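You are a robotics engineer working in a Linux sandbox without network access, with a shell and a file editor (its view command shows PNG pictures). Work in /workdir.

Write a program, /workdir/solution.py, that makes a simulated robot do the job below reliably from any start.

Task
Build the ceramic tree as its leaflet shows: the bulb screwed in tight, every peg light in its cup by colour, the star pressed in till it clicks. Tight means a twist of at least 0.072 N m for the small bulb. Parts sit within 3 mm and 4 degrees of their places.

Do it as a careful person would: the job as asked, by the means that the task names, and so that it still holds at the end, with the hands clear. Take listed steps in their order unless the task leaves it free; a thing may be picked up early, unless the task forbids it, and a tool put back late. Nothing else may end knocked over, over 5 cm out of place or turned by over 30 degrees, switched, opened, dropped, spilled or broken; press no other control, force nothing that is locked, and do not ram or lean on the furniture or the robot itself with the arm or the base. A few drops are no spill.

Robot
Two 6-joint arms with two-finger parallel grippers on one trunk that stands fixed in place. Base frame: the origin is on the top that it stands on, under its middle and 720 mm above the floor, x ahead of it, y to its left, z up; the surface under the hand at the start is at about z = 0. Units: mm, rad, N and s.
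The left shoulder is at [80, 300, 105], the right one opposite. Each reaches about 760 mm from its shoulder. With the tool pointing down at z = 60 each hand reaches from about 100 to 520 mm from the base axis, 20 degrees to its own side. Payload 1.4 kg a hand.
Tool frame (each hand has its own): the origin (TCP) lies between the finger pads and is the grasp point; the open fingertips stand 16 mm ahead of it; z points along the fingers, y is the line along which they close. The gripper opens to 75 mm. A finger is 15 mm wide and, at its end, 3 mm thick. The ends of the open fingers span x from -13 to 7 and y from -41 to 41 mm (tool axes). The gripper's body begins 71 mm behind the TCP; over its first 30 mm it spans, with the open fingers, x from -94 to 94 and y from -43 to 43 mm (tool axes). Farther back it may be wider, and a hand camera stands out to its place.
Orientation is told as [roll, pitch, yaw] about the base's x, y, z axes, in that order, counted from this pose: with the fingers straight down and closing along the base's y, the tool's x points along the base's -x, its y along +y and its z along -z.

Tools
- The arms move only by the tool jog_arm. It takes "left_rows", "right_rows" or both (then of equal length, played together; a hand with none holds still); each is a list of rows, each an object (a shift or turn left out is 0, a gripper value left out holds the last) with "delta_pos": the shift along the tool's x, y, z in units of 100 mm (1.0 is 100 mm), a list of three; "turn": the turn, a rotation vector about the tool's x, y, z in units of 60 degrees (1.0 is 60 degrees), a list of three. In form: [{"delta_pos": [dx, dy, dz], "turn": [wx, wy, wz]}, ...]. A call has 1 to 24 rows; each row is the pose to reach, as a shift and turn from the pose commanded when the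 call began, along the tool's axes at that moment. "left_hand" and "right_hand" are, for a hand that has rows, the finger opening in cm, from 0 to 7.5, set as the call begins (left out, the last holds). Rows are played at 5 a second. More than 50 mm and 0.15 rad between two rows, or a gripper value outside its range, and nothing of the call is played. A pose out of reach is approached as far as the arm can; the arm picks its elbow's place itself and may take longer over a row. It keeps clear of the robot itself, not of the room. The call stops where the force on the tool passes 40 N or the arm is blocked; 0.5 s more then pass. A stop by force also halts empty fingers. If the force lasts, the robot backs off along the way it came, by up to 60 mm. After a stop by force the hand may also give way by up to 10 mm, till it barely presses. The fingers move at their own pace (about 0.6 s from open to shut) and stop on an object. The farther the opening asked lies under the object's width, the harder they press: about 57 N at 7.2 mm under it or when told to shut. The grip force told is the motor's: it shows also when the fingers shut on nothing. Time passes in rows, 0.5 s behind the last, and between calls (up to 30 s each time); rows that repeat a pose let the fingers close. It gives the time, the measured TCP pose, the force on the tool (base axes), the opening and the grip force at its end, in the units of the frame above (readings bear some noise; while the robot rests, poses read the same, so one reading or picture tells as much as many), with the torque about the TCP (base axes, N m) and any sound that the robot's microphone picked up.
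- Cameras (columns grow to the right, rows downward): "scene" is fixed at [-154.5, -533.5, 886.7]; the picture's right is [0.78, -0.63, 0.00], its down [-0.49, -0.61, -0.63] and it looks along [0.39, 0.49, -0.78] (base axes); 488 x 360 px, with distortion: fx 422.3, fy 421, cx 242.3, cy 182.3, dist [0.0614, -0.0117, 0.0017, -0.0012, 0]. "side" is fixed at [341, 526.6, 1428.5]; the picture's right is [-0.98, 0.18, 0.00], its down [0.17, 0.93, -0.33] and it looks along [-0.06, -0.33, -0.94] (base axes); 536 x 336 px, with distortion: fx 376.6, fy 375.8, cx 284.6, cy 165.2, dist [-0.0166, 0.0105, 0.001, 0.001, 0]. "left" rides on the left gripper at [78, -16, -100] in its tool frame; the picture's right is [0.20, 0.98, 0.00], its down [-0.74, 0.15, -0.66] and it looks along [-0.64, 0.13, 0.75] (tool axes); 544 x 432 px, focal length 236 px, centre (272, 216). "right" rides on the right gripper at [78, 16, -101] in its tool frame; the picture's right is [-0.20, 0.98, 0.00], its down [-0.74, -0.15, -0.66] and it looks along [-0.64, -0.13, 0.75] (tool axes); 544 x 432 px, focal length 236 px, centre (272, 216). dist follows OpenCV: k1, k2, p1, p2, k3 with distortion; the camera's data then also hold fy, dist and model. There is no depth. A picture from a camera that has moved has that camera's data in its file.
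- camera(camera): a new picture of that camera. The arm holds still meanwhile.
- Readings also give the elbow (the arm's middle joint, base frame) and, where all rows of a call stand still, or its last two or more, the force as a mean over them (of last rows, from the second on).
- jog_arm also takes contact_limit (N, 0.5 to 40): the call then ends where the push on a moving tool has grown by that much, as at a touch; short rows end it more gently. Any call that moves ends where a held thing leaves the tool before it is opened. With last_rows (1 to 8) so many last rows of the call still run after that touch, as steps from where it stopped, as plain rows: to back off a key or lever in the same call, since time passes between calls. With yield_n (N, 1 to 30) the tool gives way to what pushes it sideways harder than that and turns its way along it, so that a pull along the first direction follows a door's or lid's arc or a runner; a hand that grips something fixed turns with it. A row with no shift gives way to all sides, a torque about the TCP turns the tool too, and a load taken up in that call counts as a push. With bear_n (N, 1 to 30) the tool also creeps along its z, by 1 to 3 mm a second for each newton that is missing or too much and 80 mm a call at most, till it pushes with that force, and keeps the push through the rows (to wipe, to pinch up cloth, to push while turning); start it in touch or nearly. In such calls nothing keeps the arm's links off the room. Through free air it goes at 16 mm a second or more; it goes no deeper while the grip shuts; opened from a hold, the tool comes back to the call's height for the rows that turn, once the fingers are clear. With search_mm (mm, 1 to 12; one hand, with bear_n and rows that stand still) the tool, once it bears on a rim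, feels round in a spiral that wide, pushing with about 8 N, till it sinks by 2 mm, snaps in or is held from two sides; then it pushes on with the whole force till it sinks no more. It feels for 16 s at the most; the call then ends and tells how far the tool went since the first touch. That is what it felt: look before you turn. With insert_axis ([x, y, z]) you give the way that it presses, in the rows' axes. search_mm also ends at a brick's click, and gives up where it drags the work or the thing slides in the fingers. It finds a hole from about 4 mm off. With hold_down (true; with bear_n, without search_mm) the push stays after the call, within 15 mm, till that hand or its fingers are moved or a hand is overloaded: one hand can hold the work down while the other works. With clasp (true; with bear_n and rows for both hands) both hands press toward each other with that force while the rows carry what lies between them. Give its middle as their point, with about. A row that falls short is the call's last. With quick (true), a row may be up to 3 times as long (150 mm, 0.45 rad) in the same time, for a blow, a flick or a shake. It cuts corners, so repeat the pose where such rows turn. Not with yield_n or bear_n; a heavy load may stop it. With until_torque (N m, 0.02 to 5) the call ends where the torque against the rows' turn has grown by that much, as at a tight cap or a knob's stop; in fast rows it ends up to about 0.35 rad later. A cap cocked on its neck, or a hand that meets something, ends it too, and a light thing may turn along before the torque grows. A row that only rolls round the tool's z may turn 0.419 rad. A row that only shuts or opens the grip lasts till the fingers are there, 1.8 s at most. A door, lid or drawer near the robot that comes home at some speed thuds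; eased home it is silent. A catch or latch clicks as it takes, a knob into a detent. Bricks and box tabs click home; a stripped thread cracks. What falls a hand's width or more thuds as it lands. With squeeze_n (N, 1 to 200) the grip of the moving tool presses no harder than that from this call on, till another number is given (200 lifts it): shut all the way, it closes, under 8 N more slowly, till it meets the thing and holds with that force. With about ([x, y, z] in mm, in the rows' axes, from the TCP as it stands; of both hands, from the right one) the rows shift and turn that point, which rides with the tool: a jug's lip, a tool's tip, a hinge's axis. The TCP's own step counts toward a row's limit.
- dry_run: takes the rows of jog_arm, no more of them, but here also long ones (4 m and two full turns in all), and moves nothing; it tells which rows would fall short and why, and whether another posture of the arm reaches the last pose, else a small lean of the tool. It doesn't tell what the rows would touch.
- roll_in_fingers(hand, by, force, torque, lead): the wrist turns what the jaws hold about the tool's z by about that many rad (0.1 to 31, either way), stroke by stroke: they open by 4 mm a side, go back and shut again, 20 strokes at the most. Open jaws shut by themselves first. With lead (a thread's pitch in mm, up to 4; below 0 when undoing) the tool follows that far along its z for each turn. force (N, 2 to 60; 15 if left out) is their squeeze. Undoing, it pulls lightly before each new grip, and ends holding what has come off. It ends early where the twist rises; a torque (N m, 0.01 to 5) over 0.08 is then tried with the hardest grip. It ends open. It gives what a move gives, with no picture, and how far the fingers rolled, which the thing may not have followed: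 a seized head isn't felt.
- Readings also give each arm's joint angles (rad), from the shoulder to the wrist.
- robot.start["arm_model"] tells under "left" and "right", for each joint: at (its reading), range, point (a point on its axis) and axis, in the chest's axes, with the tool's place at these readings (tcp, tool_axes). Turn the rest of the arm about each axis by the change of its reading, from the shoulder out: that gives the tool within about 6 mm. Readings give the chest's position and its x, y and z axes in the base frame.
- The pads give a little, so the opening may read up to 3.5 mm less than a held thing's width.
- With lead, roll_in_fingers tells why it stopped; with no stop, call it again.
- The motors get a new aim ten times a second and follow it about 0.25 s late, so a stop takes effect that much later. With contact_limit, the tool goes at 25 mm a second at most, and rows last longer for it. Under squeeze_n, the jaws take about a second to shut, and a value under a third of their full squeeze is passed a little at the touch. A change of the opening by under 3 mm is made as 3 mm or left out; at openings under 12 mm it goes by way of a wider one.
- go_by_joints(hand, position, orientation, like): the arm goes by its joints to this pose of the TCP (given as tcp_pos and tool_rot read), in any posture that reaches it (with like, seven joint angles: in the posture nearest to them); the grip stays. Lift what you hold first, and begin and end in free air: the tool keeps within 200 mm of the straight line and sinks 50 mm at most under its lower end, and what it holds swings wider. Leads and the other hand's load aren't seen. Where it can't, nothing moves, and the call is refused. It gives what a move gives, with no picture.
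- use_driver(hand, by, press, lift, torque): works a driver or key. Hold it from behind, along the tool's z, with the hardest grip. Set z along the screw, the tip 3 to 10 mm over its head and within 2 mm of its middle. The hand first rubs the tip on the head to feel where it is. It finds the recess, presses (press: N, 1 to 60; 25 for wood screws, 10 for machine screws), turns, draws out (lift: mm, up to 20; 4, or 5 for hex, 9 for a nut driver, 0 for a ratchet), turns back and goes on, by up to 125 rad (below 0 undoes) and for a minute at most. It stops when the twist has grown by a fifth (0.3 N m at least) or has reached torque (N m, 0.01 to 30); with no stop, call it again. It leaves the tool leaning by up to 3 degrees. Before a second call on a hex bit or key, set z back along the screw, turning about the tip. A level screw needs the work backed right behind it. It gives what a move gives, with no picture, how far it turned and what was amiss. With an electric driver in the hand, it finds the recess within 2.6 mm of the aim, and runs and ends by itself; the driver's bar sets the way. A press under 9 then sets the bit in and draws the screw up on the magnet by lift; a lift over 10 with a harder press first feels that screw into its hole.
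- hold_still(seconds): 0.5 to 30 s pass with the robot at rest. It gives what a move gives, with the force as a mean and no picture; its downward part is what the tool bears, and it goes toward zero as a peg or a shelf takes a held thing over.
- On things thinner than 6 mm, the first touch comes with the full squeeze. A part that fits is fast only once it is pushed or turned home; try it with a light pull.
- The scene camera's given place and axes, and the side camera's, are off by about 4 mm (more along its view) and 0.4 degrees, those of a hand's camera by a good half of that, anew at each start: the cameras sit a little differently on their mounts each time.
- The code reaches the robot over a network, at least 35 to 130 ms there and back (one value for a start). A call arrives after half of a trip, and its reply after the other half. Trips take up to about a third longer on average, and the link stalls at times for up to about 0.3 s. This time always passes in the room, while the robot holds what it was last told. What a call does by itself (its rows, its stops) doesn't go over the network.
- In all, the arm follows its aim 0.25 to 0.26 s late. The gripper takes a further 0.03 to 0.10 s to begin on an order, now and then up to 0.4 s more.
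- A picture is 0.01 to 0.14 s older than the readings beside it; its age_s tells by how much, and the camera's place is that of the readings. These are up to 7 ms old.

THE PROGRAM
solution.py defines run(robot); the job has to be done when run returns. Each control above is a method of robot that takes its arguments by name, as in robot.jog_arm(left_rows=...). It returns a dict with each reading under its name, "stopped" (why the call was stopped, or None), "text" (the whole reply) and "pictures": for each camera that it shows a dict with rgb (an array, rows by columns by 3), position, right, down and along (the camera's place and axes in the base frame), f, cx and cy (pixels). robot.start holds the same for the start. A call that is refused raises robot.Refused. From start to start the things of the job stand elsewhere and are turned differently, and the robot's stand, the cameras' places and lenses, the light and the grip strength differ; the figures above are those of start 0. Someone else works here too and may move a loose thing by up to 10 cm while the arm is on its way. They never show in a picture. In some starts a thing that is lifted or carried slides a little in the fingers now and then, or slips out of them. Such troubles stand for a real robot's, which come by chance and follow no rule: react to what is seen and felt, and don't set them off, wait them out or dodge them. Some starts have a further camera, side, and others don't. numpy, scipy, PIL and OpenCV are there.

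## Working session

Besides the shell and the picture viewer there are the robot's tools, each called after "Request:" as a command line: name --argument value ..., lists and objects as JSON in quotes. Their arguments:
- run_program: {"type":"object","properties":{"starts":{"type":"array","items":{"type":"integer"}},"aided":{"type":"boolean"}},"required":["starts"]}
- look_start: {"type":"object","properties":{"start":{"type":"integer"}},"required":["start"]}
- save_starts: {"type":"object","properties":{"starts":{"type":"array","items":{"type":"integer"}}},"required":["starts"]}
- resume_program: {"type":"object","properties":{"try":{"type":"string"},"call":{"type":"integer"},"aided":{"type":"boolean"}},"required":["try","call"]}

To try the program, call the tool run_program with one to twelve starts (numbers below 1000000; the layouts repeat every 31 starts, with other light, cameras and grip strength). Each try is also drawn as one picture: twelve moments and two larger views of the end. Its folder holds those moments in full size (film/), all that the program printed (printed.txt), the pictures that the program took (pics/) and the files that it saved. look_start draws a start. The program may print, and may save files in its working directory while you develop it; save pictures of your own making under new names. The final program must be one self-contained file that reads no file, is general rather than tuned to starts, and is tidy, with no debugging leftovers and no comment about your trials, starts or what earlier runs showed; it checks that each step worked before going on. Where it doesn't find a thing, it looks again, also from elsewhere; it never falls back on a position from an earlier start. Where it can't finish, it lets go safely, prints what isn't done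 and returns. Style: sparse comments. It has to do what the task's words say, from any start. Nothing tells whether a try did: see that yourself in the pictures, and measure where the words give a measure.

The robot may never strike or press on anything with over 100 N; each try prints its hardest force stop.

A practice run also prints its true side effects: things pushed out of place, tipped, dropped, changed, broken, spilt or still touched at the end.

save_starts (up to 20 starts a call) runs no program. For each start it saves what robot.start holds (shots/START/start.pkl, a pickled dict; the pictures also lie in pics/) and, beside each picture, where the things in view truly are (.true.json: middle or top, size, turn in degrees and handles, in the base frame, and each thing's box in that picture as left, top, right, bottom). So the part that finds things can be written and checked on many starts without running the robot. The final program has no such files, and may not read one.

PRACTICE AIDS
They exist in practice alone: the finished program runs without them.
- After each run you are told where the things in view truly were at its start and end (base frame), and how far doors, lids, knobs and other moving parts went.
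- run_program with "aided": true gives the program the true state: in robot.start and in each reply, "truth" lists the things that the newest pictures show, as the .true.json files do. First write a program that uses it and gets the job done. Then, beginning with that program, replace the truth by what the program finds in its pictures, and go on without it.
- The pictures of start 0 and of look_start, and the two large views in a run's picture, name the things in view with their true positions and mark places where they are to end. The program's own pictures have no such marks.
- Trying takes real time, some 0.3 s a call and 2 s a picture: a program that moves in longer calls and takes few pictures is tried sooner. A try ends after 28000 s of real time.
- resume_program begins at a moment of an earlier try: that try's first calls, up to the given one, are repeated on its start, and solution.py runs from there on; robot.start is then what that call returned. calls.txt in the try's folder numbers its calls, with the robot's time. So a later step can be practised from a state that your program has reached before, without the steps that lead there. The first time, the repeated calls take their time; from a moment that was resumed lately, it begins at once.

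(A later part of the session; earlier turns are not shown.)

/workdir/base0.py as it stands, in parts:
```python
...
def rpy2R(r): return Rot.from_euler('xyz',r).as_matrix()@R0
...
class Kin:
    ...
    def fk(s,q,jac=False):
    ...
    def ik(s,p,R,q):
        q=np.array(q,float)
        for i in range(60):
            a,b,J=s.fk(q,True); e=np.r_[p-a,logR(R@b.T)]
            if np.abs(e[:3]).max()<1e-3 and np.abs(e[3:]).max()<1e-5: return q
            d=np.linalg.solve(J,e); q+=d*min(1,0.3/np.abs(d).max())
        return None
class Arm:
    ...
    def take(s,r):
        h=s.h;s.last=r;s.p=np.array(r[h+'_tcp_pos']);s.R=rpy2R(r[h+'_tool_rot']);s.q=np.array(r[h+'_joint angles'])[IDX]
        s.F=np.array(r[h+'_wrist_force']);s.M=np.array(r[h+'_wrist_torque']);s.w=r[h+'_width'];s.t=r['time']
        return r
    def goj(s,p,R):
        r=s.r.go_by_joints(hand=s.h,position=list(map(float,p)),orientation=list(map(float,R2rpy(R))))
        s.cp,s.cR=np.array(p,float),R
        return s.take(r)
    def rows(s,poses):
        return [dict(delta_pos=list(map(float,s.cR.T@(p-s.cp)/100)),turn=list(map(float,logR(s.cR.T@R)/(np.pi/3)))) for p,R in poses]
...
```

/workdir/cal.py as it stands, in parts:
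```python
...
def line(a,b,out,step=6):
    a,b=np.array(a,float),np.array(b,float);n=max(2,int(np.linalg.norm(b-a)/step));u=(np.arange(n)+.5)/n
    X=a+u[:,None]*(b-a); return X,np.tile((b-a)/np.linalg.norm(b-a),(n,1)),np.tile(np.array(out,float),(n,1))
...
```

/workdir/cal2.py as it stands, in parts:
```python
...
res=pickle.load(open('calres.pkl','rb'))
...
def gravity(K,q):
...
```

View /workdir/v/a.png

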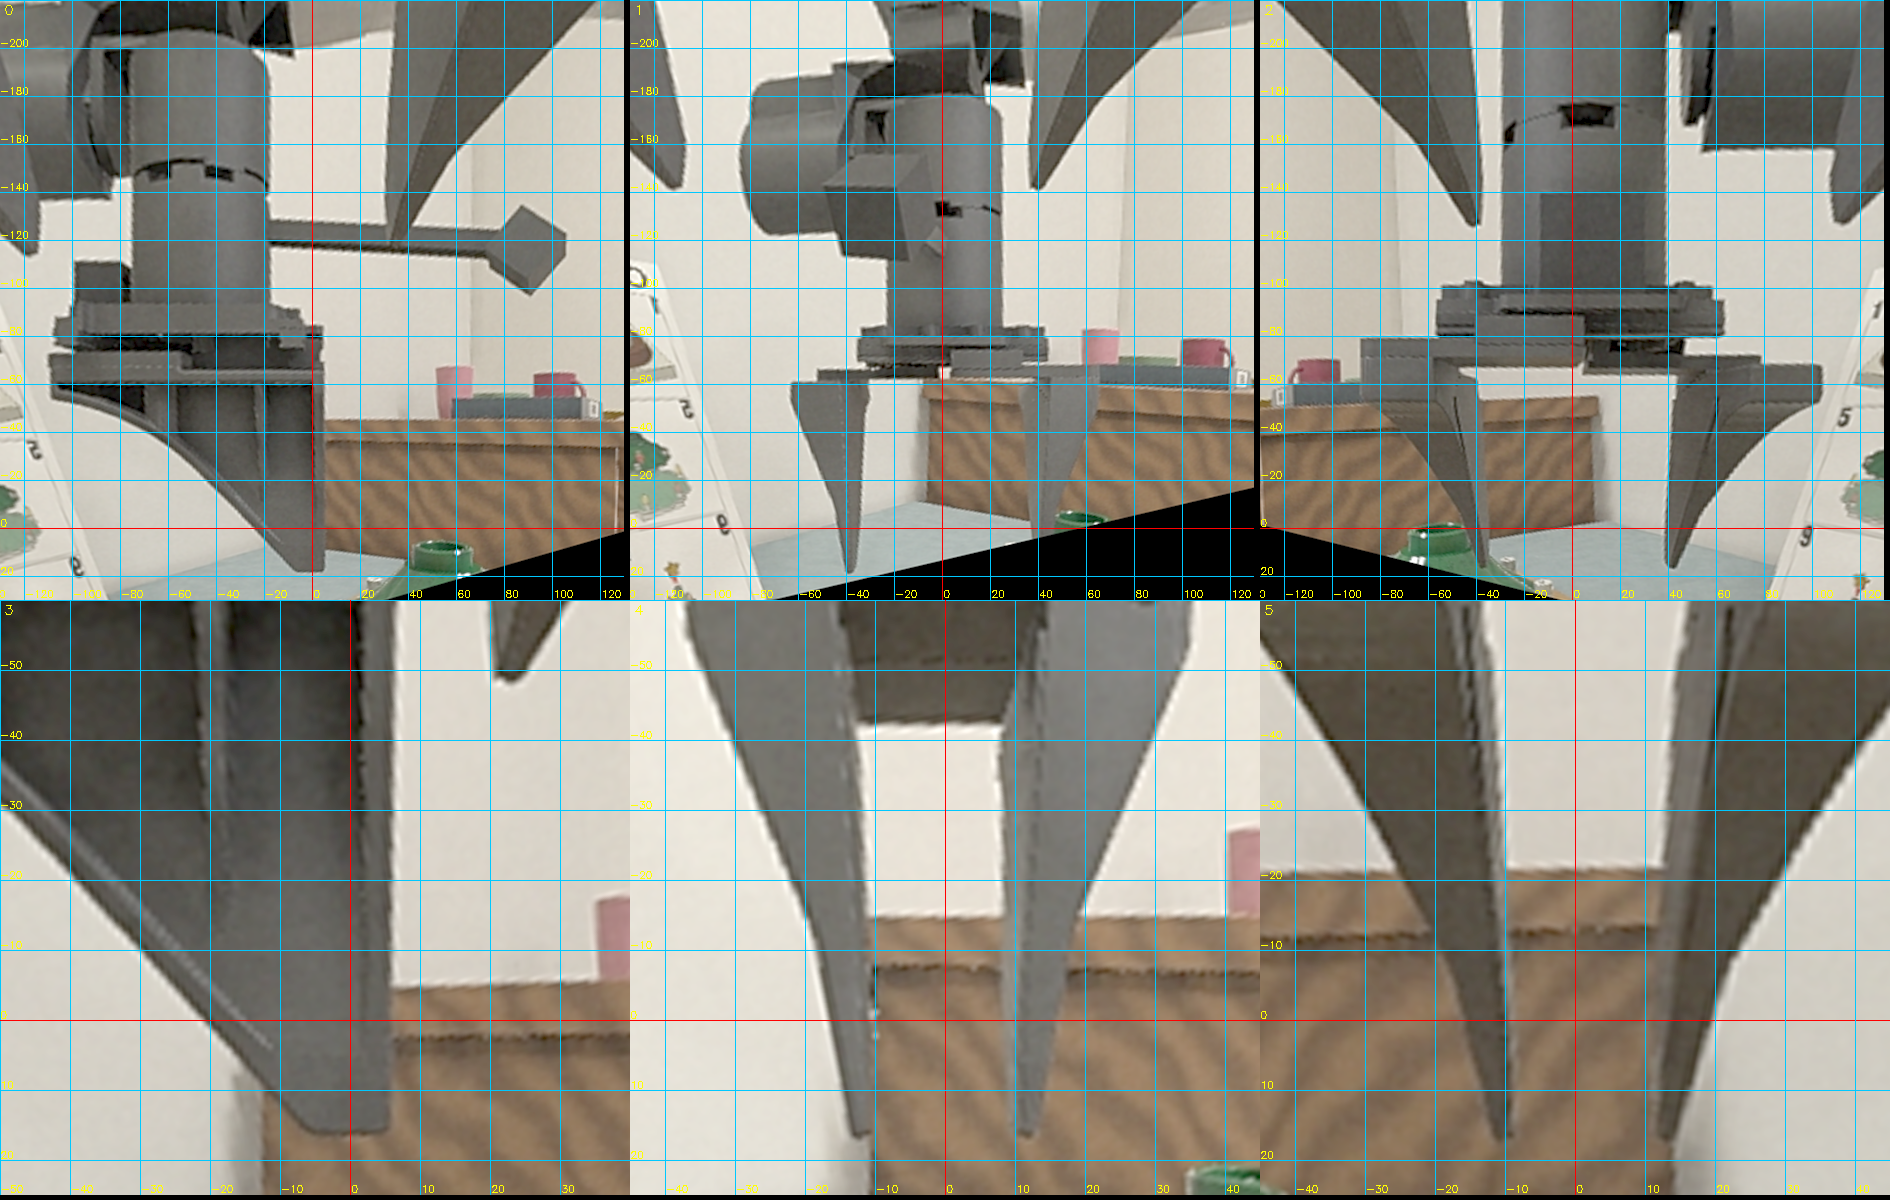

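```bash
cd /workdir; cat > e5.py <<'E'
def run(robot):
    L=Arm(robot,'left'); log=[]; rng=np.random.default_rng(0)
    def play(qs):
        P=[L.k.fk(q) for q in qs]; L.take(robot.jog_arm(left_rows=L.rows(P))); L.cp,L.cR=P[-1]
        return L.k.ik(L.p,L.R,L.q)
    L.goj([340,200,130],rpy2R([0,-0.2,-0.3])); qc=L.k.ik(L.cp,L.cR,L.q)
    band=np.array([8,18,13,20,20,20])*1e-3
    def deg(q): return play([q+band*k*(-1)**i for i,k in enumerate([3,3,2.4,2.4,1.9,1.9,1.5,1.5,1.2,1.2,1,1,.8,.8,0,0])])
    E=[]
    for i in range(6):
        qq=qc+rng.normal(0,.02,6); E.append(qq-deg(qq))
    print('degauss\n',np.array(E)*1e3); e0=np.mean(E,0); q=L.k.ik(L.p,L.R,L.q)
    for n in(1,2):
        print('pulse rows',n)
        for k in(1,1.2,1.4,1.6,1.8,2,2.3,2.6,3,3.5):
            o=[]
            for s in(1,1,-1,-1):
                q1=play([q+e0+s*k*band]*n+[q+e0]); o.append((q1-q)*1e3*s); log.append((n,k,s,q,q1)); q=q1
            print(k,'  '.join(' '.join(f'{v:4.1f}' for v in c)+' |' for c in np.array(o).T))
    pickle.dump(log,open('log.pkl','wb'))
E
cat base0.py e5.py > solution.py
cat > kp.py <<'E'
from cal2 import *
for (st,h),L in res.items():
    K=Kin(pickle.load(open(f'runs/006_start{st}/log.pkl','rb'))['start'],h)
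    T=np.array([K.fk(l['q'],True)[2].T@np.r_[l['F']/1e3,l['M']] for l in L]);E=np.array([l['qc']-l['q'] for l in L]);G=np.array([gravity(K,l['q']) for l in L])
    print(st,h)
    for j in range(6):
        A=np.c_[E[:,j],G[:,j]+1e-9,np.ones(len(E))];x=np.linalg.lstsq(A,T[:,j],rcond=1e-6)[0]
        print('  ',j,x.round(2),np.std(A@x-T[:,j]).round(3),'e pct',np.percentile(E[:,j]*1e3,[0,10,25,50,75,90,100]).round(0),'g',G[:,j].min().round(1),G[:,j].max().round(1))
    if st==26: break
E
python3 kp.py
```

```text
0 left
   0 [-26.79  -0.    -0.08] 0.317 e pct [-12.  -8.  -4.  -1.   4.   7.  19.] g 0.0 0.0
   1 [29.15  0.06 -0.18] 0.336 e pct [-15. -11.  -7.   6.  12.  15.  18.] g -0.5 8.3
   2 [-88.06  -0.5    2.85] 0.542 e pct [-29. -21. -18.   3.  11.  16.  18.] g 4.9 6.3
   3 [31.3  -1.22  0.5 ] 0.707 e pct [-16. -12.  -9.   5.  11.  14.  18.] g -0.4 1.0
   4 [5.57 0.31 0.  ] 0.167 e pct [-18. -17. -13.   7.  13.  17.  21.] g -0.4 0.6
   5 [-5.11 -0.42 -0.02] 0.123 e pct [-20. -13. -11.   3.  10.  13.  20.] g -0.2 0.2
0 right
   0 [-51.14   0.     0.07] 0.33 e pct [-10.  -8.  -5.   2.   6.   8.   9.] g 0.0 0.0
   1 [33.93  0.05 -0.19] 0.36 e pct [-17. -15. -11.   5.  13.  15.  18.] g 0.5 7.8
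   2 [-102.76    0.29   -1.49] 0.441 e pct [-24. -22. -18.   8.  16.  18.  23.] g 5.0 6.0
   3 [24.64 -1.34  0.49] 0.972 e pct [-19. -12. -10.   5.   9.  11.  16.] g -0.3 0.9
   4 [11.69  0.47  0.05] 0.19 e pct [-16. -15. -12.  -6.  13.  14.  17.] g -0.5 0.5
   5 [-7.46 -0.28 -0.02] 0.15 e pct [-15. -13. -11.   3.  10.  12.  15.] g -0.2 0.2
26 left
   0 [-29.76  -0.    -0.06] 0.348 e pct [-10.  -6.  -4.   0.   6.   8.  12.] g 0.0 0.0
   1 [35.49  0.06 -0.19] 0.312 e pct [-16. -10.  -7.   5.  12.  15.  18.] g -0.6 8.3
   2 [-101.81    0.23   -1.17] 0.439 e pct [-23. -21. -17.   7.  13.  15.  22.] g 4.9 6.3
   3 [19.74 -1.24  0.52] 0.724 e pct [-23. -15. -14.   6.  10.  13.  18.] g -0.4 1.0
   4 [8.57 0.27 0.01] 0.189 e pct [-18. -12.  -9.   5.  11.  13.  17.] g -0.4 0.6
   5 [-5.35 -0.38 -0.03] 0.127 e pct [-21. -13. -11.  -2.  11.  14.  21.] g -0.2 0.2
```

Request:
run_program --starts '[0,26]' --aided true

```text
start 0: the program crashed; ended at 1 s after 2 calls; force stops 0; side effects: none; picture: runs/009_start0/film.png
truly, at the start (base frame, mm): large tree tier middle [409.0, 387.0, 43.0], turned -96.0 degrees; red peg light middle [240.0, 503.0, 6.0], turned 170.0 degrees; yellow peg light middle [321.0, -270.0, 27.0], turned -5.0 degrees; red peg light middle [270.0, 295.0, 29.0], turned -90.0 degrees; yellow peg light middle [275.0, -375.0, 29.0], turned -90.0 degrees; red peg light middle [308.0, 171.0, 27.0], turned 123.0 degrees; yellow peg light middle [332.0, -480.0, 27.0], turned 79.0 degrees; medium tree tier middle [431.0, -263.0, 41.0], turned 169.0 degrees; blue peg light middle [270.0, 375.0, 29.0], turned -90.0 degrees; blue peg light middle [216.0, 258.0, 27.0], turned 78.0 degrees; blue peg light middle [275.0, -335.0, 29.0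], turned -90.0 degrees; small tree tier middle [464.0, 106.0, 43.0], turned 131.0 degrees; orange peg light middle [270.0, 335.0, 29.0], turned -90.0 degrees; orange peg light middle [314.0, -320.0, 27.0], turned -72.0 degrees; orange peg light middle [275.0, -415.0, 29.0], turned -90.0 degrees; small bulb middle [393.0, -416.0, 21.0], turned 31.0 degrees
truly, at the end (base frame, mm): large tree tier middle [409.0, 387.0, 43.0], turned -96.0 degrees; red peg light middle [240.0, 503.0, 6.0], turned 170.0 degrees; yellow peg light middle [321.0, -270.0, 27.0], turned -5.0 degrees; red peg light middle [270.0, 295.0, 29.0], turned -90.0 degrees; yellow peg light middle [275.0, -375.0, 29.0], turned -90.0 degrees; red peg light middle [308.0, 171.0, 27.0], turned 123.0 degrees; yellow peg light middle [332.0, -480.0, 27.0], turned 79.0 degrees; medium tree tier middle [431.0, -263.0, 41.0], turned 169.0 degrees; blue peg light middle [270.0, 375.0, 29.0], turned -90.0 degrees; blue peg light middle [216.0, 258.0, 27.0], turned 78.0 degrees; blue peg light middle [275.0, -335.0, 29.0], turned -90.0 degrees; small tree tier middle [464.0, 106.0, 43.0], turned 131.0 degrees; orange peg light middle [270.0, 335.0, 29.0], turned -90.0 degrees; orange peg light middle [314.0, -320.0, 27.0], turned -72.0 degrees; orange peg light middle [275.0, -415.0, 29.0], turned -90.0 degrees; small bulb middle [393.0, -416.0, 21.0], turned 31.0 degrees
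Traceback (most recent call last):
  File "solution.py", line 68, in run
    qq=qc+rng.normal(0,.02,6); E.append(qq-deg(qq))
                                           ~~~^^^^
  File "solution.py", line 65, in deg
    def deg(q): return play([q+band*k*(-1)**i for i,k in enumerate([3,3,2.4,2.4,1.9,1.9,1.5,1.5,1.2,1.2,1,1,.8,.8,0,0])])
                       ~~~~^^^^^^^^^^^^^^^^^^^^^^^^^^^^^^^^^^^^^^^^^^^^^^^^^^^^^^^^^^^^^^^^^^^^^^^^^^^^^^^^^^^^^^^^^^^^^^
  File "solution.py", line 61, in play
    P=[L.k.fk(q) for q in qs]; L.take(robot.jog_arm(left_rows=L.rows(P))); L.cp,L.cR=P[-1]
                                      ~~~~~~~~~~~~~^^^^^^^^^^^^^^^^^^^^^
Refused: row 1 steps farther than a row can; nothing moved

start 26: the program crashed; ended at 1 s after 2 calls; force stops 0; side effects: none; picture: runs/009_start26/film.png
truly, at the start (base frame, mm): large tree tier middle [384.0, 405.0, 43.0], turned 162.0 degrees; red peg light middle [239.0, 444.0, 27.0], turned -93.0 degrees; yellow peg light middle [197.0, -237.0, 27.0], turned -22.0 degrees; red peg light middle [257.0, 306.0, 16.0], turned -89.0 degrees; yellow peg light middle [243.0, -356.0, 27.0], turned 64.0 degrees; yellow peg light middle [308.0, -501.0, 17.0], turned -37.0 degrees; medium tree tier middle [396.0, -277.0, 41.0], turned 173.0 degrees; blue peg light middle [220.0, 375.0, 29.0], turned -90.0 degrees; blue peg light middle [225.0, -215.0, 29.0], turned -90.0 degrees; blue peg light middle [268.0, -325.0, 16.0], turned 100.0 degrees; small tree tier middle [370.0, 53.0, 43.0], turned 84.0 degrees; orange peg light middle [220.0, 335.0, 29.0], turned -90.0 degrees; orange peg light middle [264.0, -293.0, 16.0], turned 87.0 degrees; orange peg light middle [255.0, -418.0,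 27.0], turned 45.0 degrees; small bulb middle [352.0, -392.0, 21.0], turned -91.0 degrees; yellow star middle [385.0, -410.0, 43.0], turned -90.0 degrees
truly, at the end (base frame, mm): large tree tier middle [384.0, 405.0, 43.0], turned 162.0 degrees; red peg light middle [239.0, 444.0, 27.0], turned -93.0 degrees; yellow peg light middle [197.0, -237.0, 27.0], turned -22.0 degrees; red peg light middle [257.0, 306.0, 16.0], turned -89.0 degrees; yellow peg light middle [243.0, -356.0, 27.0], turned 64.0 degrees; yellow peg light middle [308.0, -501.0, 17.0], turned -37.0 degrees; medium tree tier middle [396.0, -277.0, 41.0], turned 173.0 degrees; blue peg light middle [220.0, 375.0, 29.0], turned -90.0 degrees; blue peg light middle [225.0, -215.0, 29.0], turned -90.0 degrees; blue peg light middle [268.0, -325.0, 16.0], turned 100.0 degrees; small tree tier middle [370.0, 53.0, 43.0], turned 84.0 degrees; orange peg light middle [220.0, 335.0, 29.0], turned -90.0 degrees; orange peg light middle [264.0, -293.0, 16.0], turned 87.0 degrees; orange peg light middle [255.0, -418.0, 27.0], turned 45.0 degrees; small bulb middle [352.0, -392.0, 21.0], turned -91.0 degrees; yellow star middle [385.0, -410.0, 43.0], turned -90.0 degrees
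Traceback (most recent call last):
  File "solution.py", line 68, in run
    qq=qc+rng.normal(0,.02,6); E.append(qq-deg(qq))
                                           ~~~^^^^
  File "solution.py", line 65, in deg
    def deg(q): return play([q+band*k*(-1)**i for i,k in enumerate([3,3,2.4,2.4,1.9,1.9,1.5,1.5,1.2,1.2,1,1,.8,.8,0,0])])
                       ~~~~^^^^^^^^^^^^^^^^^^^^^^^^^^^^^^^^^^^^^^^^^^^^^^^^^^^^^^^^^^^^^^^^^^^^^^^^^^^^^^^^^^^^^^^^^^^^^^
  File "solution.py", line 61, in play
    P=[L.k.fk(q) for q in qs]; L.take(robot.jog_arm(left_rows=L.rows(P))); L.cp,L.cR=P[-1]
                                      ~~~~~~~~~~~~~^^^^^^^^^^^^^^^^^^^^^
Refused: row 1 steps farther than a row can; nothing moved
```

```bash
cd /workdir; sed -i 's/band=np.array(\[8,18,13,20,20,20\])\*1e-3/band=np.array([8,18,-18,-18,18,18])*1e-3/; s/\[3,3,2.4,2.4,1.9,1.9,1.5,1.5,1.2,1.2,1,1,.8,.8,0,0\]/[1,2,2,1.9,1.9,1.7,1.7,1.5,1.5,1.3,1.3,1.1,1.1,.9,.9,0,0]/; s/rng.normal(0,.02,6)/rng.normal(0,.012,6)/; s/o.append((q1-q)\*1e3\*s)/o.append((q1-q)*1e3*s*np.sign(band))/' e5.py; cat base0.py e5.py > solution.py
```

```text
(no output)
```

Request:
run_program --starts '[26]' --aided true

```text
start 26: the program ran to its end; ended at 114 s after 87 calls; force stops 0; side effects: none; picture: runs/010_start26/film.png
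truly, at the start (base frame, mm): large tree tier middle [384.0, 405.0, 43.0], turned 162.0 degrees; red peg light middle [239.0, 444.0, 27.0], turned -93.0 degrees; yellow peg light middle [197.0, -237.0, 27.0], turned -22.0 degrees; red peg light middle [257.0, 306.0, 16.0], turned -89.0 degrees; yellow peg light middle [243.0, -356.0, 27.0], turned 64.0 degrees; yellow peg light middle [308.0, -501.0, 17.0], turned -37.0 degrees; medium tree tier middle [396.0, -277.0, 41.0], turned 173.0 degrees; blue peg light middle [220.0, 375.0, 29.0], turned -90.0 degrees; blue peg light middle [225.0, -215.0, 29.0], turned -90.0 degrees; blue peg light middle [268.0, -325.0, 16.0], turned 100.0 degrees; small tree tier middle [370.0, 53.0, 43.0], turned 84.0 degrees; orange peg light middle [220.0, 335.0, 29.0], turned -90.0 degrees; orange peg light middle [264.0, -293.0, 16.0], turned 87.0 degrees; orange peg light middle [255.0, -418.0, 27.0], turned 45.0 degrees; small bulb middle [352.0, -392.0, 21.0], turned -91.0 degrees; yellow star middle [385.0, -410.0, 43.0], turned -90.0 degrees
truly, at the end (base frame, mm): large tree tier middle [384.0, 405.0, 43.0], turned 162.0 degrees; red peg light middle [239.0, 444.0, 27.0], turned -93.0 degrees; yellow peg light middle [197.0, -237.0, 27.0], turned -22.0 degrees; red peg light middle [257.0, 306.0, 16.0], turned -89.0 degrees; yellow peg light middle [243.0, -356.0, 27.0], turned 64.0 degrees; yellow peg light middle [308.0, -501.0, 17.0], turned -37.0 degrees; medium tree tier middle [396.0, -277.0, 41.0], turned 173.0 degrees; blue peg light middle [220.0, 375.0, 29.0], turned -90.0 degrees; blue peg light middle [225.0, -215.0, 29.0], turned -90.0 degrees; blue peg light middle [268.0, -325.0, 16.0], turned 100.0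 degrees; small tree tier middle [370.0, 53.0, 43.0], turned 84.0 degrees; orange peg light middle [220.0, 335.0, 29.0], turned -90.0 degrees; orange peg light middle [264.0, -293.0, 16.0], turned 87.0 degrees; orange peg light middle [255.0, -418.0, 27.0], turned 45.0 degrees; small bulb middle [352.0, -392.0, 21.0], turned -91.0 degrees; yellow star middle [385.0, -410.0, 43.0], turned -90.0 degrees
  1.8 |   1.5 -4.2  1.7  1.4 |   0.7  7.0  0.0  4.2 |   3.2  2.6  2.9  2.9 |   1.0  1.4  4.3  3.4 |
1.6 -1.6  1.4  1.4  6.2 |  -0.2  0.4  1.2  2.2 |  -0.7  1.8  5.5  3.9 |   4.3  3.2  0.4  1.9 |   4.9  6.0  4.0  7.4 |   3.3  3.3  3.3  6.0 |
1.8 -0.4  2.0  0.9  1.2 |   0.5  0.0  8.0  1.2 |   1.1  1.8  5.6  1.6 |   6.1  2.8  6.9  2.4 |   7.2  7.1  7.5  3.8 |  -0.5  3.9  5.8  3.1 |
2  0.2 -1.8  2.0 -2.1 |   6.9 10.7  1.4  1.2 |   8.3 17.9  1.2  1.4 |   8.2  2.5  7.8  9.6 |   8.5  6.2  6.9  5.0 |   5.0  3.0  6.8  2.7 |
2.3  2.2  0.2  1.1  3.1 |   4.7  6.8 14.5  8.2 |  10.1 13.4 12.1  7.7 |  11.1  0.9 11.7 10.1 |  10.2  7.3  9.6  8.4 |  10.8  7.9  8.8  8.8 |
2.6  5.4  6.6  1.1  6.5 |   7.3  6.1 17.3  3.9 |  16.5  8.7 20.9  6.0 |  10.1  7.6 12.6 11.2 |  13.4 10.3 12.3 12.2 |  10.9 11.1  9.6 11.1 |
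3  2.1  0.6  3.0  2.7 |  15.6 12.0 20.3 11.9 |  19.7 17.5 21.2 13.0 |  17.1 11.8 17.1 16.2 |  12.2  9.6 12.7 12.6 |  13.6 10.1 14.4 12.2 |
3.5  1.3  5.4  6.1  3.6 |  14.6 13.2 25.5 20.6 |  14.5 20.3 17.1 19.9 |  22.4 12.9 23.2 18.0 |  13.0 13.2 16.1 15.2 |  12.8 11.7 16.4 10.2 |
pulse rows 2
1  1.4 -0.6  0.2 -0.3 |  -1.9 -0.7  4.1  1.3 |   1.6  0.0  5.6  1.7 |   4.3  6.0  2.2  0.4 |   6.1  4.3  6.4  5.0 |   3.3  4.2  5.1 -0.3 |
1.2  3.1  1.9 -0.3  2.5 |   3.1  3.0  5.6  6.8 |   5.1  3.5  7.9  4.9 |   5.6  6.3  2.4  3.5 |   7.5  5.0  5.7  7.9 |   8.7  6.6  5.5  7.3 |
1.4  0.1 -0.5  4.0  4.7 |   5.5  9.4  1.6  0.9 |   6.6 12.4  1.2  1.3 |   7.6  4.7 11.9  6.3 |   5.6  6.8 10.1  9.6 |   4.8  5.2  9.5  9.4 |
1.6 -1.2 -0.8  5.0  5.6 |  14.4 13.3  7.3 11.9 |  17.8 20.9  6.8 13.1 |  10.3  6.0 12.0  8.7 |  11.2  9.4 12.3  9.1 |   6.5  3.0 14.4 15.1 |
1.8 -1.3  3.4  1.7  3.4 |  14.2  3.8 20.2 14.2 |  17.2  6.9 21.1 14.5 |  15.8 13.5 12.5 13.6 |  13.1 11.1 13.7 13.7 |  10.3 12.8 15.0 12.9 |
2  1.2  2.1  4.1  2.0 |  15.3 14.6 17.6 18.2 |  18.0 16.4 17.5 15.5 |  15.2 11.8 13.7 13.6 |  10.7 13.7  9.8 15.3 |  12.7 11.6 15.3 11.6 |
2.3  7.1  4.0  8.9 -0.9 |  16.0 16.8 19.3 17.7 |  19.3 17.7 15.3 12.2 |  15.6 16.7 19.5 22.4 |  14.9  9.8 17.6  7.7 |  16.3 14.2 17.0  8.7 |
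2.6 10.6 12.0  7.2  7.2 |  20.8 21.3 18.7 20.2 |  17.3 21.8 18.9 21.8 |  22.2 15.8 18.0 14.1 |  17.6 16.2 16.9 12.8 |  21.6 18.0 20.0 19.3 |
3 -2.4  4.2  9.6 10.3 |  25.9  7.8 10.3 11.3 |  30.2 13.5  4.1  8.1 |  18.5 16.8 21.7 18.0 |  13.3 13.8 14.7 15.4 |  10.1 13.4 16.6 17.4 |
3.5  5.1  2.9  7.8  8.6 |  21.1 27.3 22.8 13.6 |  25.9 28.5 27.4 15.7 |  21.0 18.2 14.7 21.0 |  17.5 15.5 19.1 18.1 |  17.3 14.9 26.3 23.5 |
```

```bash
cd /workdir; head -13 runs/010_start26/printed.txt
```

```text
degauss
 [[ 0.383 -6.292 -2.556  1.592  2.605  1.147]
 [ 1.645  3.625 -8.494 -3.029  0.943 -1.431]
 [-1.925 -5.586 -9.734  3.15  -2.115 -3.698]
 [ 1.84   6.767 -0.736  2.724  1.592  2.987]
 [ 0.188 -6.111 -3.953 -4.514  0.597 -0.9  ]
 [-3.944 -7.279  0.607  0.585 -0.586 -3.487]]
pulse rows 1
1  1.0 -0.0 -0.8 -0.7 |   0.4  0.1 -0.5  0.1 |   0.4  0.1 -0.6  0.5 |  -0.0 -0.1  2.0 -0.4 |  -0.2  2.4  0.3 -0.1 |  -1.0  1.9  1.2 -0.7 |
1.2  2.1  1.5  0.2 -0.2 |  -0.8 -0.3 -0.6 -0.1 |   4.6  8.6 -1.9 -0.2 |   0.5  0.8  4.1  2.0 |   1.7  5.2  4.6  1.1 |   2.0  3.4  2.1 -0.3 |
1.4  1.0  1.5  0.4  0.5 |   1.4 -3.0  1.9  1.8 |   1.5 -4.2  1.7  1.4 |   0.7  7.0  0.0  4.2 |   3.2  2.6  2.9  2.9 |   1.0  1.4  4.3  3.4 |
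1.6 -1.6  1.4  1.4  6.2 |  -0.2  0.4  1.2  2.2 |  -0.7  1.8  5.5  3.9 |   4.3  3.2  0.4  1.9 |   4.9  6.0  4.0  7.4 |   3.3  3.3  3.3  6.0 |
1.8 -0.4  2.0  0.9  1.2 |   0.5  0.0  8.0  1.2 |   1.1  1.8  5.6  1.6 |   6.1  2.8  6.9  2.4 |   7.2  7.1  7.5  3.8 |  -0.5  3.9  5.8  3.1 |
```

```bash
cd /workdir; cat > col.py <<'E'
import cv2,numpy as np,pickle
np.set_printoptions(precision=2,suppress=True,linewidth=200)
rows=[];H=np.zeros((2,500,600))
for i in range(40):
  for c in('left','right'):
    im=cv2.GaussianBlur(cv2.imread(f'shots/{i}/pics/000_{c}.png')[...,::-1].astype('f4'),(0,0),.7)+4
    g=im[345:420,190:370].reshape(-1,3).mean(0)
    u=np.log(im[...,0]/im[...,2]);v=np.log(im[...,1]/np.sqrt(im[...,0]*im[...,2]))
    gu,gv=np.log(g[0]/g[2]),np.log(g[1]/np.sqrt(g[0]*g[2]))
    top=np.zeros(u.shape,bool);top[:150]=1
    m=top&(u-gu>.5)&(u-gu<1.1)&(np.abs(v-gv-.1)<.1)&(im[...,0]>90)
    t=top&(u-gu<-.08)&(u-gu>-.5)&(np.abs(v-gv-.05)<.07)
    wu,wv=np.median(u[m]),np.median(v[m]);tu,tv=np.median(u[t]),np.median(v[t])
    rows.append([gu,gv,g.mean(),wu,wv,np.median(im[m].mean(1)),tu,tv,np.median(im[t].mean(1))])
    b=(im.max(-1)>60)[:200]
    for k,(a,bb) in enumerate(((u-gu,v-gv),((u-tu)/(wu-tu),v-(wv+tv)/2))):
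        H[k]+=np.histogram2d(bb[:200][b],a[:200][b],bins=(500,600),range=((-1,1),(-1.6,3)))[0]
R=np.array(rows);print(np.nanmean(R,0),'\n',np.nanstd(R,0),'\n',np.nanmin(R,0),'\n',np.nanmax(R,0));print(np.nanstd(R[:,3]-R[:,0]),np.nanstd(R[:,6]-R[:,0]),np.nanstd(R[:,3]-R[:,6]),np.nanstd(R[:,4]-R[:,1]),np.nanstd(R[:,7]-R[:,1]),np.nanstd(R[:,4]-R[:,7]),np.nanstd(np.log(R[:,5]/R[:,2])))
o=[]
for h in H:
    im=cv2.applyColorMap((np.log1p(h)/np.log1p(h.max())*255).astype('u1'),cv2.COLORMAP_TURBO)
    for a in np.arange(-1.5,3,.5): x=int((a+1.6)/4.6*600);cv2.line(im,(x,0),(x,500),(90,90,90));cv2.putText(im,str(a),(x,495),0,.35,(255,255,255))
    for a in np.arange(-.75,1,.25): y=int((a+1)*250);cv2.line(im,(0,y),(600,y),(90,90,90));cv2.putText(im,str(a),(0,y),0,.35,(255,255,255))
    o.append(im)
cv2.imwrite('v/a.png',np.hstack(o))
E
python3 col.py 2>&1 | grep -v Warn
```

```text
[  0.09   0.02  56.4    0.7    0.09 124.72  -0.06   0.06 144.73] 
 [ 0.05  0.01  5.38  0.05  0.01 11.56  0.05  0.01 14.13] 
 [ -0.07  -0.01  39.66   0.56   0.06  91.01  -0.22   0.04 111.1 ] 
 [  0.24   0.04  70.18   0.84   0.13 155.36   0.08   0.08 199.96]
0.009568396 0.012482101 0.013944463 0.010459565 0.004721912 0.011618101 0.06930517
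```

View /workdir/v/a.png

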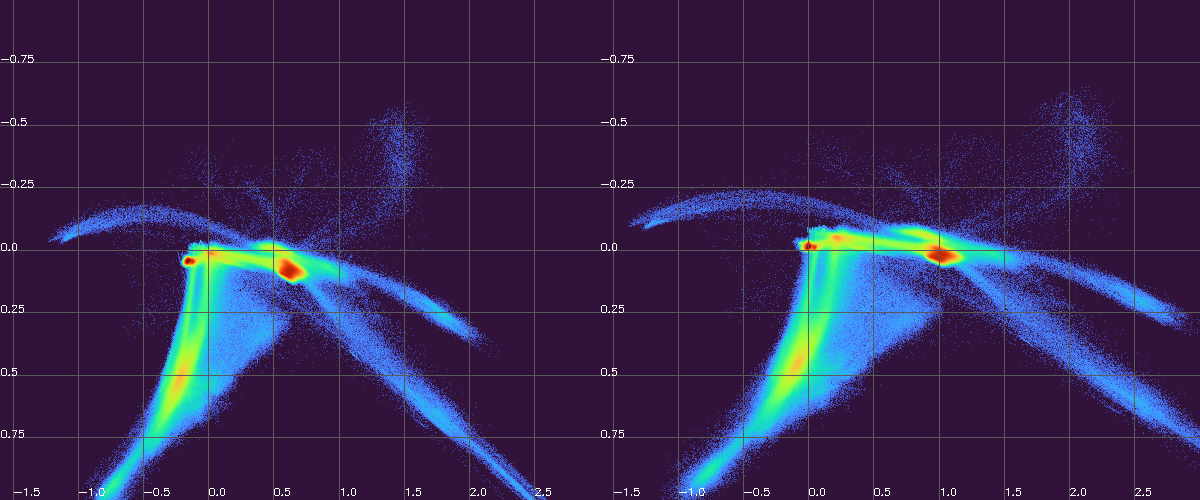

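```bash
cd /workdir; mkdir -p src; cat > src/10_geom.py <<'E'
"""Builds the ceramic tree: bulb, three tiers with their peg lights, star.

Lengths are in mm, angles in rad. A pose is a pair (position, rotation matrix).
"""
import itertools

import cv2
import numpy as np
from scipy.spatial.transform import Rotation

EX, EY, UP = np.eye(3)
DOWNWARD = np.diag([-1.0, 1.0, -1.0])
rad = np.radians
norm = np.linalg.norm


class Trouble(Exception):
    """A step didn't work out."""


# ---------------------------------------------------------------- geometry

def unit(v):
    return v / (norm(v, axis=-1, keepdims=True) + 1e-12)


def wrap(a, period=2 * np.pi):
    return (a + period / 2) % period - period / 2


def rot(w):
    return Rotation.from_rotvec(w).as_matrix()


def rotvec(R):
    return Rotation.from_matrix(R).as_rotvec()


def spin(axis, a):
    """Rotations about a coordinate axis, for any array of angles."""
    a = np.asarray(a, float)
    i, j = (axis + 1) % 3, (axis + 2) % 3
    R = np.zeros(a.shape + (3, 3))
    R[..., axis, axis] = 1
    R[..., i, i] = R[..., j, j] = np.cos(a)
    R[..., j, i] = np.sin(a)
    R[..., i, j] = -R[..., j, i]
    return R


def apply(R, v):
    return (R @ np.asarray(v, float)[..., None])[..., 0]


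def compose(a, b):
    return a[0] + apply(a[1], b[0]), a[1] @ b[1]


def invert(a):
    Rt = np.swapaxes(a[1], -1, -2)
    return -apply(Rt, a[0]), Rt


def shifted(pose, d):
    return pose[0] + d, pose[1]


def nudged(pose, twist):
    return pose[0] + twist[:3], rot(twist[3:]) @ pose[1]


def gap(a, b):
    """The twist that takes pose b to pose a."""
    return np.r_[a[0] - b[0], rotvec(a[1] @ b[1].T)]


def carry(d):
    """Maps a twist about one point to the same twist about a point d away."""
    A = np.eye(6)
    A[:3, 3:] = np.cross(np.eye(3), d).T
    return A


def standing(p, yaw=0.0):
    return np.array(p, float), spin(2, yaw)


def pointing(axis):
    """A frame whose z is the given axis and whose y is level."""
    return spin(2, np.arctan2(axis[1], axis[0])) @ spin(1, np.arccos(np.clip(axis[2], -1, 1)))


def yaw_of(R):
    return np.arctan2(R[1, 0] - R[0, 1], R[0, 0] + R[1, 1])


def angle(a, b=UP):
    return np.arccos(np.clip(a @ b, -1, 1))


def heading(a):
    return np.stack([np.cos(a), np.sin(a), 0 * np.asarray(a)], -1)


# ---------------------------------------------------------------- kinematics

LINKS = np.array([[20, 0, 0], [0, 0, 264], [-60, 0, 245], [0, 0, 74], [0, 0, 0], [44, 0, 166.3]])
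AXES = (2, 1, 1, 1, 0, 2)
LOWEST = np.array([-2.2, -1.535, 0.4, -1.535, -1.535, -2.059])
HIGHEST = np.array([2.2, 2.059, 3.054, 1.535, 1.535, 2.059])


def chain(base, q):
    """The points of the six joints and the TCP, and the six link frames."""
    points, frames, R = [base + 0 * q[..., :3]], [], np.eye(3)
    for j in range(6):
        R = R @ spin(AXES[j], q[..., j])
        frames.append(R)
        points.append(points[-1] + R @ LINKS[j])
    return points, frames


def forward(base, q):
    points, frames = chain(base, q)
    return points[6], frames[5]


def jacobian(base, q):
    points, frames = chain(base, q)
    axes = np.array([R[:, a] for R, a in zip(frames, AXES)])
    return np.vstack([np.cross(axes, points[6] - np.array(points[:6])).T, axes.T])


def inverse(base, pose):
    """Elbow-up joint angles; nan where the pose is too far."""
    wrist = pose[0] - pose[1] @ LINKS[5] - base
    swing = np.arctan2(wrist[..., 1], wrist[..., 0])
    M = spin(2, -swing) @ pose[1]
    pitch = np.arctan2(M[..., 0, 2], M[..., 2, 2]) % (2 * np.pi)
    r = np.hypot(wrist[..., 0], wrist[..., 1]) - LINKS[0, 0] - LINKS[3, 2] * np.sin(pitch)
    z = wrist[..., 2] - LINKS[3, 2] * np.cos(pitch)
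    upper, fore = norm(LINKS[1]), norm(LINKS[2])
    c = (r * r + z * z - upper ** 2 - fore ** 2) / (2 * upper * fore)
    bend = np.arccos(np.where(np.abs(c) <= 1, c, np.nan))
    shoulder = np.arctan2(r, z) - np.arctan2(fore * np.sin(bend), upper + fore * np.cos(bend))
    elbow = bend - np.arctan2(LINKS[2, 0], LINKS[2, 2])
    return np.stack([swing, shoulder, elbow, pitch - shoulder - elbow,
                     -np.arcsin(np.clip(M[..., 1, 2], -1, 1)), np.arctan2(M[..., 1, 0], M[..., 1, 1])], -1)


def leeway(q):
    """How far the joints are from their ends; -1 where there is no solution."""
    return np.nan_to_num(np.minimum(q - LOWEST, HIGHEST - q).min(-1), nan=-1.0)


def weight_torque(base, q):
    """The torque (N m) that the arm's own weight puts on each joint."""
    P, frames = chain(base, q)
    masses = (0, 1.4, 1.0, 0.45, 0.4, 0.8)
    middles = [P[1], (P[1] + P[2]) / 2, (P[2] + P[3]) / 2, (P[3] + P[4]) / 2,
               P[4] + 20 * frames[4][..., 2], P[6] - frames[5] @ np.array([30.0, 0, 95])]
    torques = []
    for j in range(6):
        lever = sum(m * (c - P[j]) for m, c in zip(masses[j:], middles[j:])) * 9.81e-3
        axis = frames[j][..., AXES[j]]
        torques.append(axis[..., 1] * lever[..., 0] - axis[..., 0] * lever[..., 1])
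    return np.stack(torques, -1)


E
cat > t1.py <<'E'
import pickle
exec(open('src/10_geom.py').read())
np.set_printoptions(precision=2,suppress=True,linewidth=200)
def rpy(r): return Rotation.from_euler('xyz',r).as_matrix()@DOWNWARD
E=[];M=[]
for i in range(40):
    s=pickle.load(open(f'shots/{i}/start.pkl','rb'))
    for h,sg in(('left',1),('right',-1)):
        m=s['arm_model'][h];base=np.r_[m['point'][0][:2],m['point'][1][2]]+s['chest position']
        q=inverse(base,(np.array(s[h+'_tcp_pos']),rpy(s[h+'_tool_rot'])));a=np.array(s[h+'_joint angles'])[[0,1,3,4,5,6]]
        E.append(np.r_[base*[1,sg,1],(q-np.r_[-sg*a[0],a[1:4],-sg*(a[4]-np.pi/2),-sg*a[5]])*1e3])
        p=s['pictures'][h];R=rpy(s[h+'_tool_rot']);M.append(np.r_[R.T@(p['position']-s[h+'_tcp_pos'])*[1,sg,1],R.T@p['along']*[1,sg,1]*100])
print(np.mean(E,0),np.std(E,0));print(np.mean(M,0),np.std(M,0))
D=pickle.load(open('runs/006_start26/log.pkl','rb'))
for h,sg in(('left',1),('right',-1)):
    E=[];M=[];G=[]
    for l in D['log']:
        if l['h']!=h: continue
        a=l['q'];q=np.r_[-sg*a[0],a[1:4],-sg*(a[4]-np.pi/2),-sg*a[5]]
        E.append(gap(forward(np.array([60,300*sg,105]),q),(l['p'],l['R']))*[1,1,1,1e3,1e3,1e3]);M.append(l['R'].T@(l['pic']['position']-l['p']))
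        g=l['pic']['rgb'][345:420,190:370].reshape(-1,3).mean(0)+4;G.append([np.log(g[0]/g[2]),np.log(g[1]**2/g[0]/g[2])/2,g.mean()])
    print(np.mean(E,0),np.std(E,0),np.std(M,0),np.std(G,0),np.min(G,0),np.max(G,0))
E
python3 t1.py
```

```text
[ 60.03 300.   105.03  -0.21  -0.23   0.11   0.16   0.01  -0.02] [0.11 0.11 0.11 0.69 0.95 1.43 1.2  0.63 0.92]
[  78.13  -16.22 -100.68  -64.3    13.33   75.42] [0.45 0.46 0.55 0.09 0.11 0.08]
[ 0.01  0.04 -0.02  0.04 -0.06 -0.01] [0.22 0.23 0.23 0.97 1.04 0.99] [0.32 0.31 0.15] [0.01 0.   4.66] [ 0.15  0.02 44.91] [ 0.21  0.03 64.89]
[-0.03  0.02 -0.03 -0.02  0.37  0.19] [0.2  0.22 0.21 0.95 1.12 0.97] [0.28 0.27 0.16] [0.02 0.   4.34] [ 0.07  0.03 41.26] [ 0.14  0.04 62.07]
```

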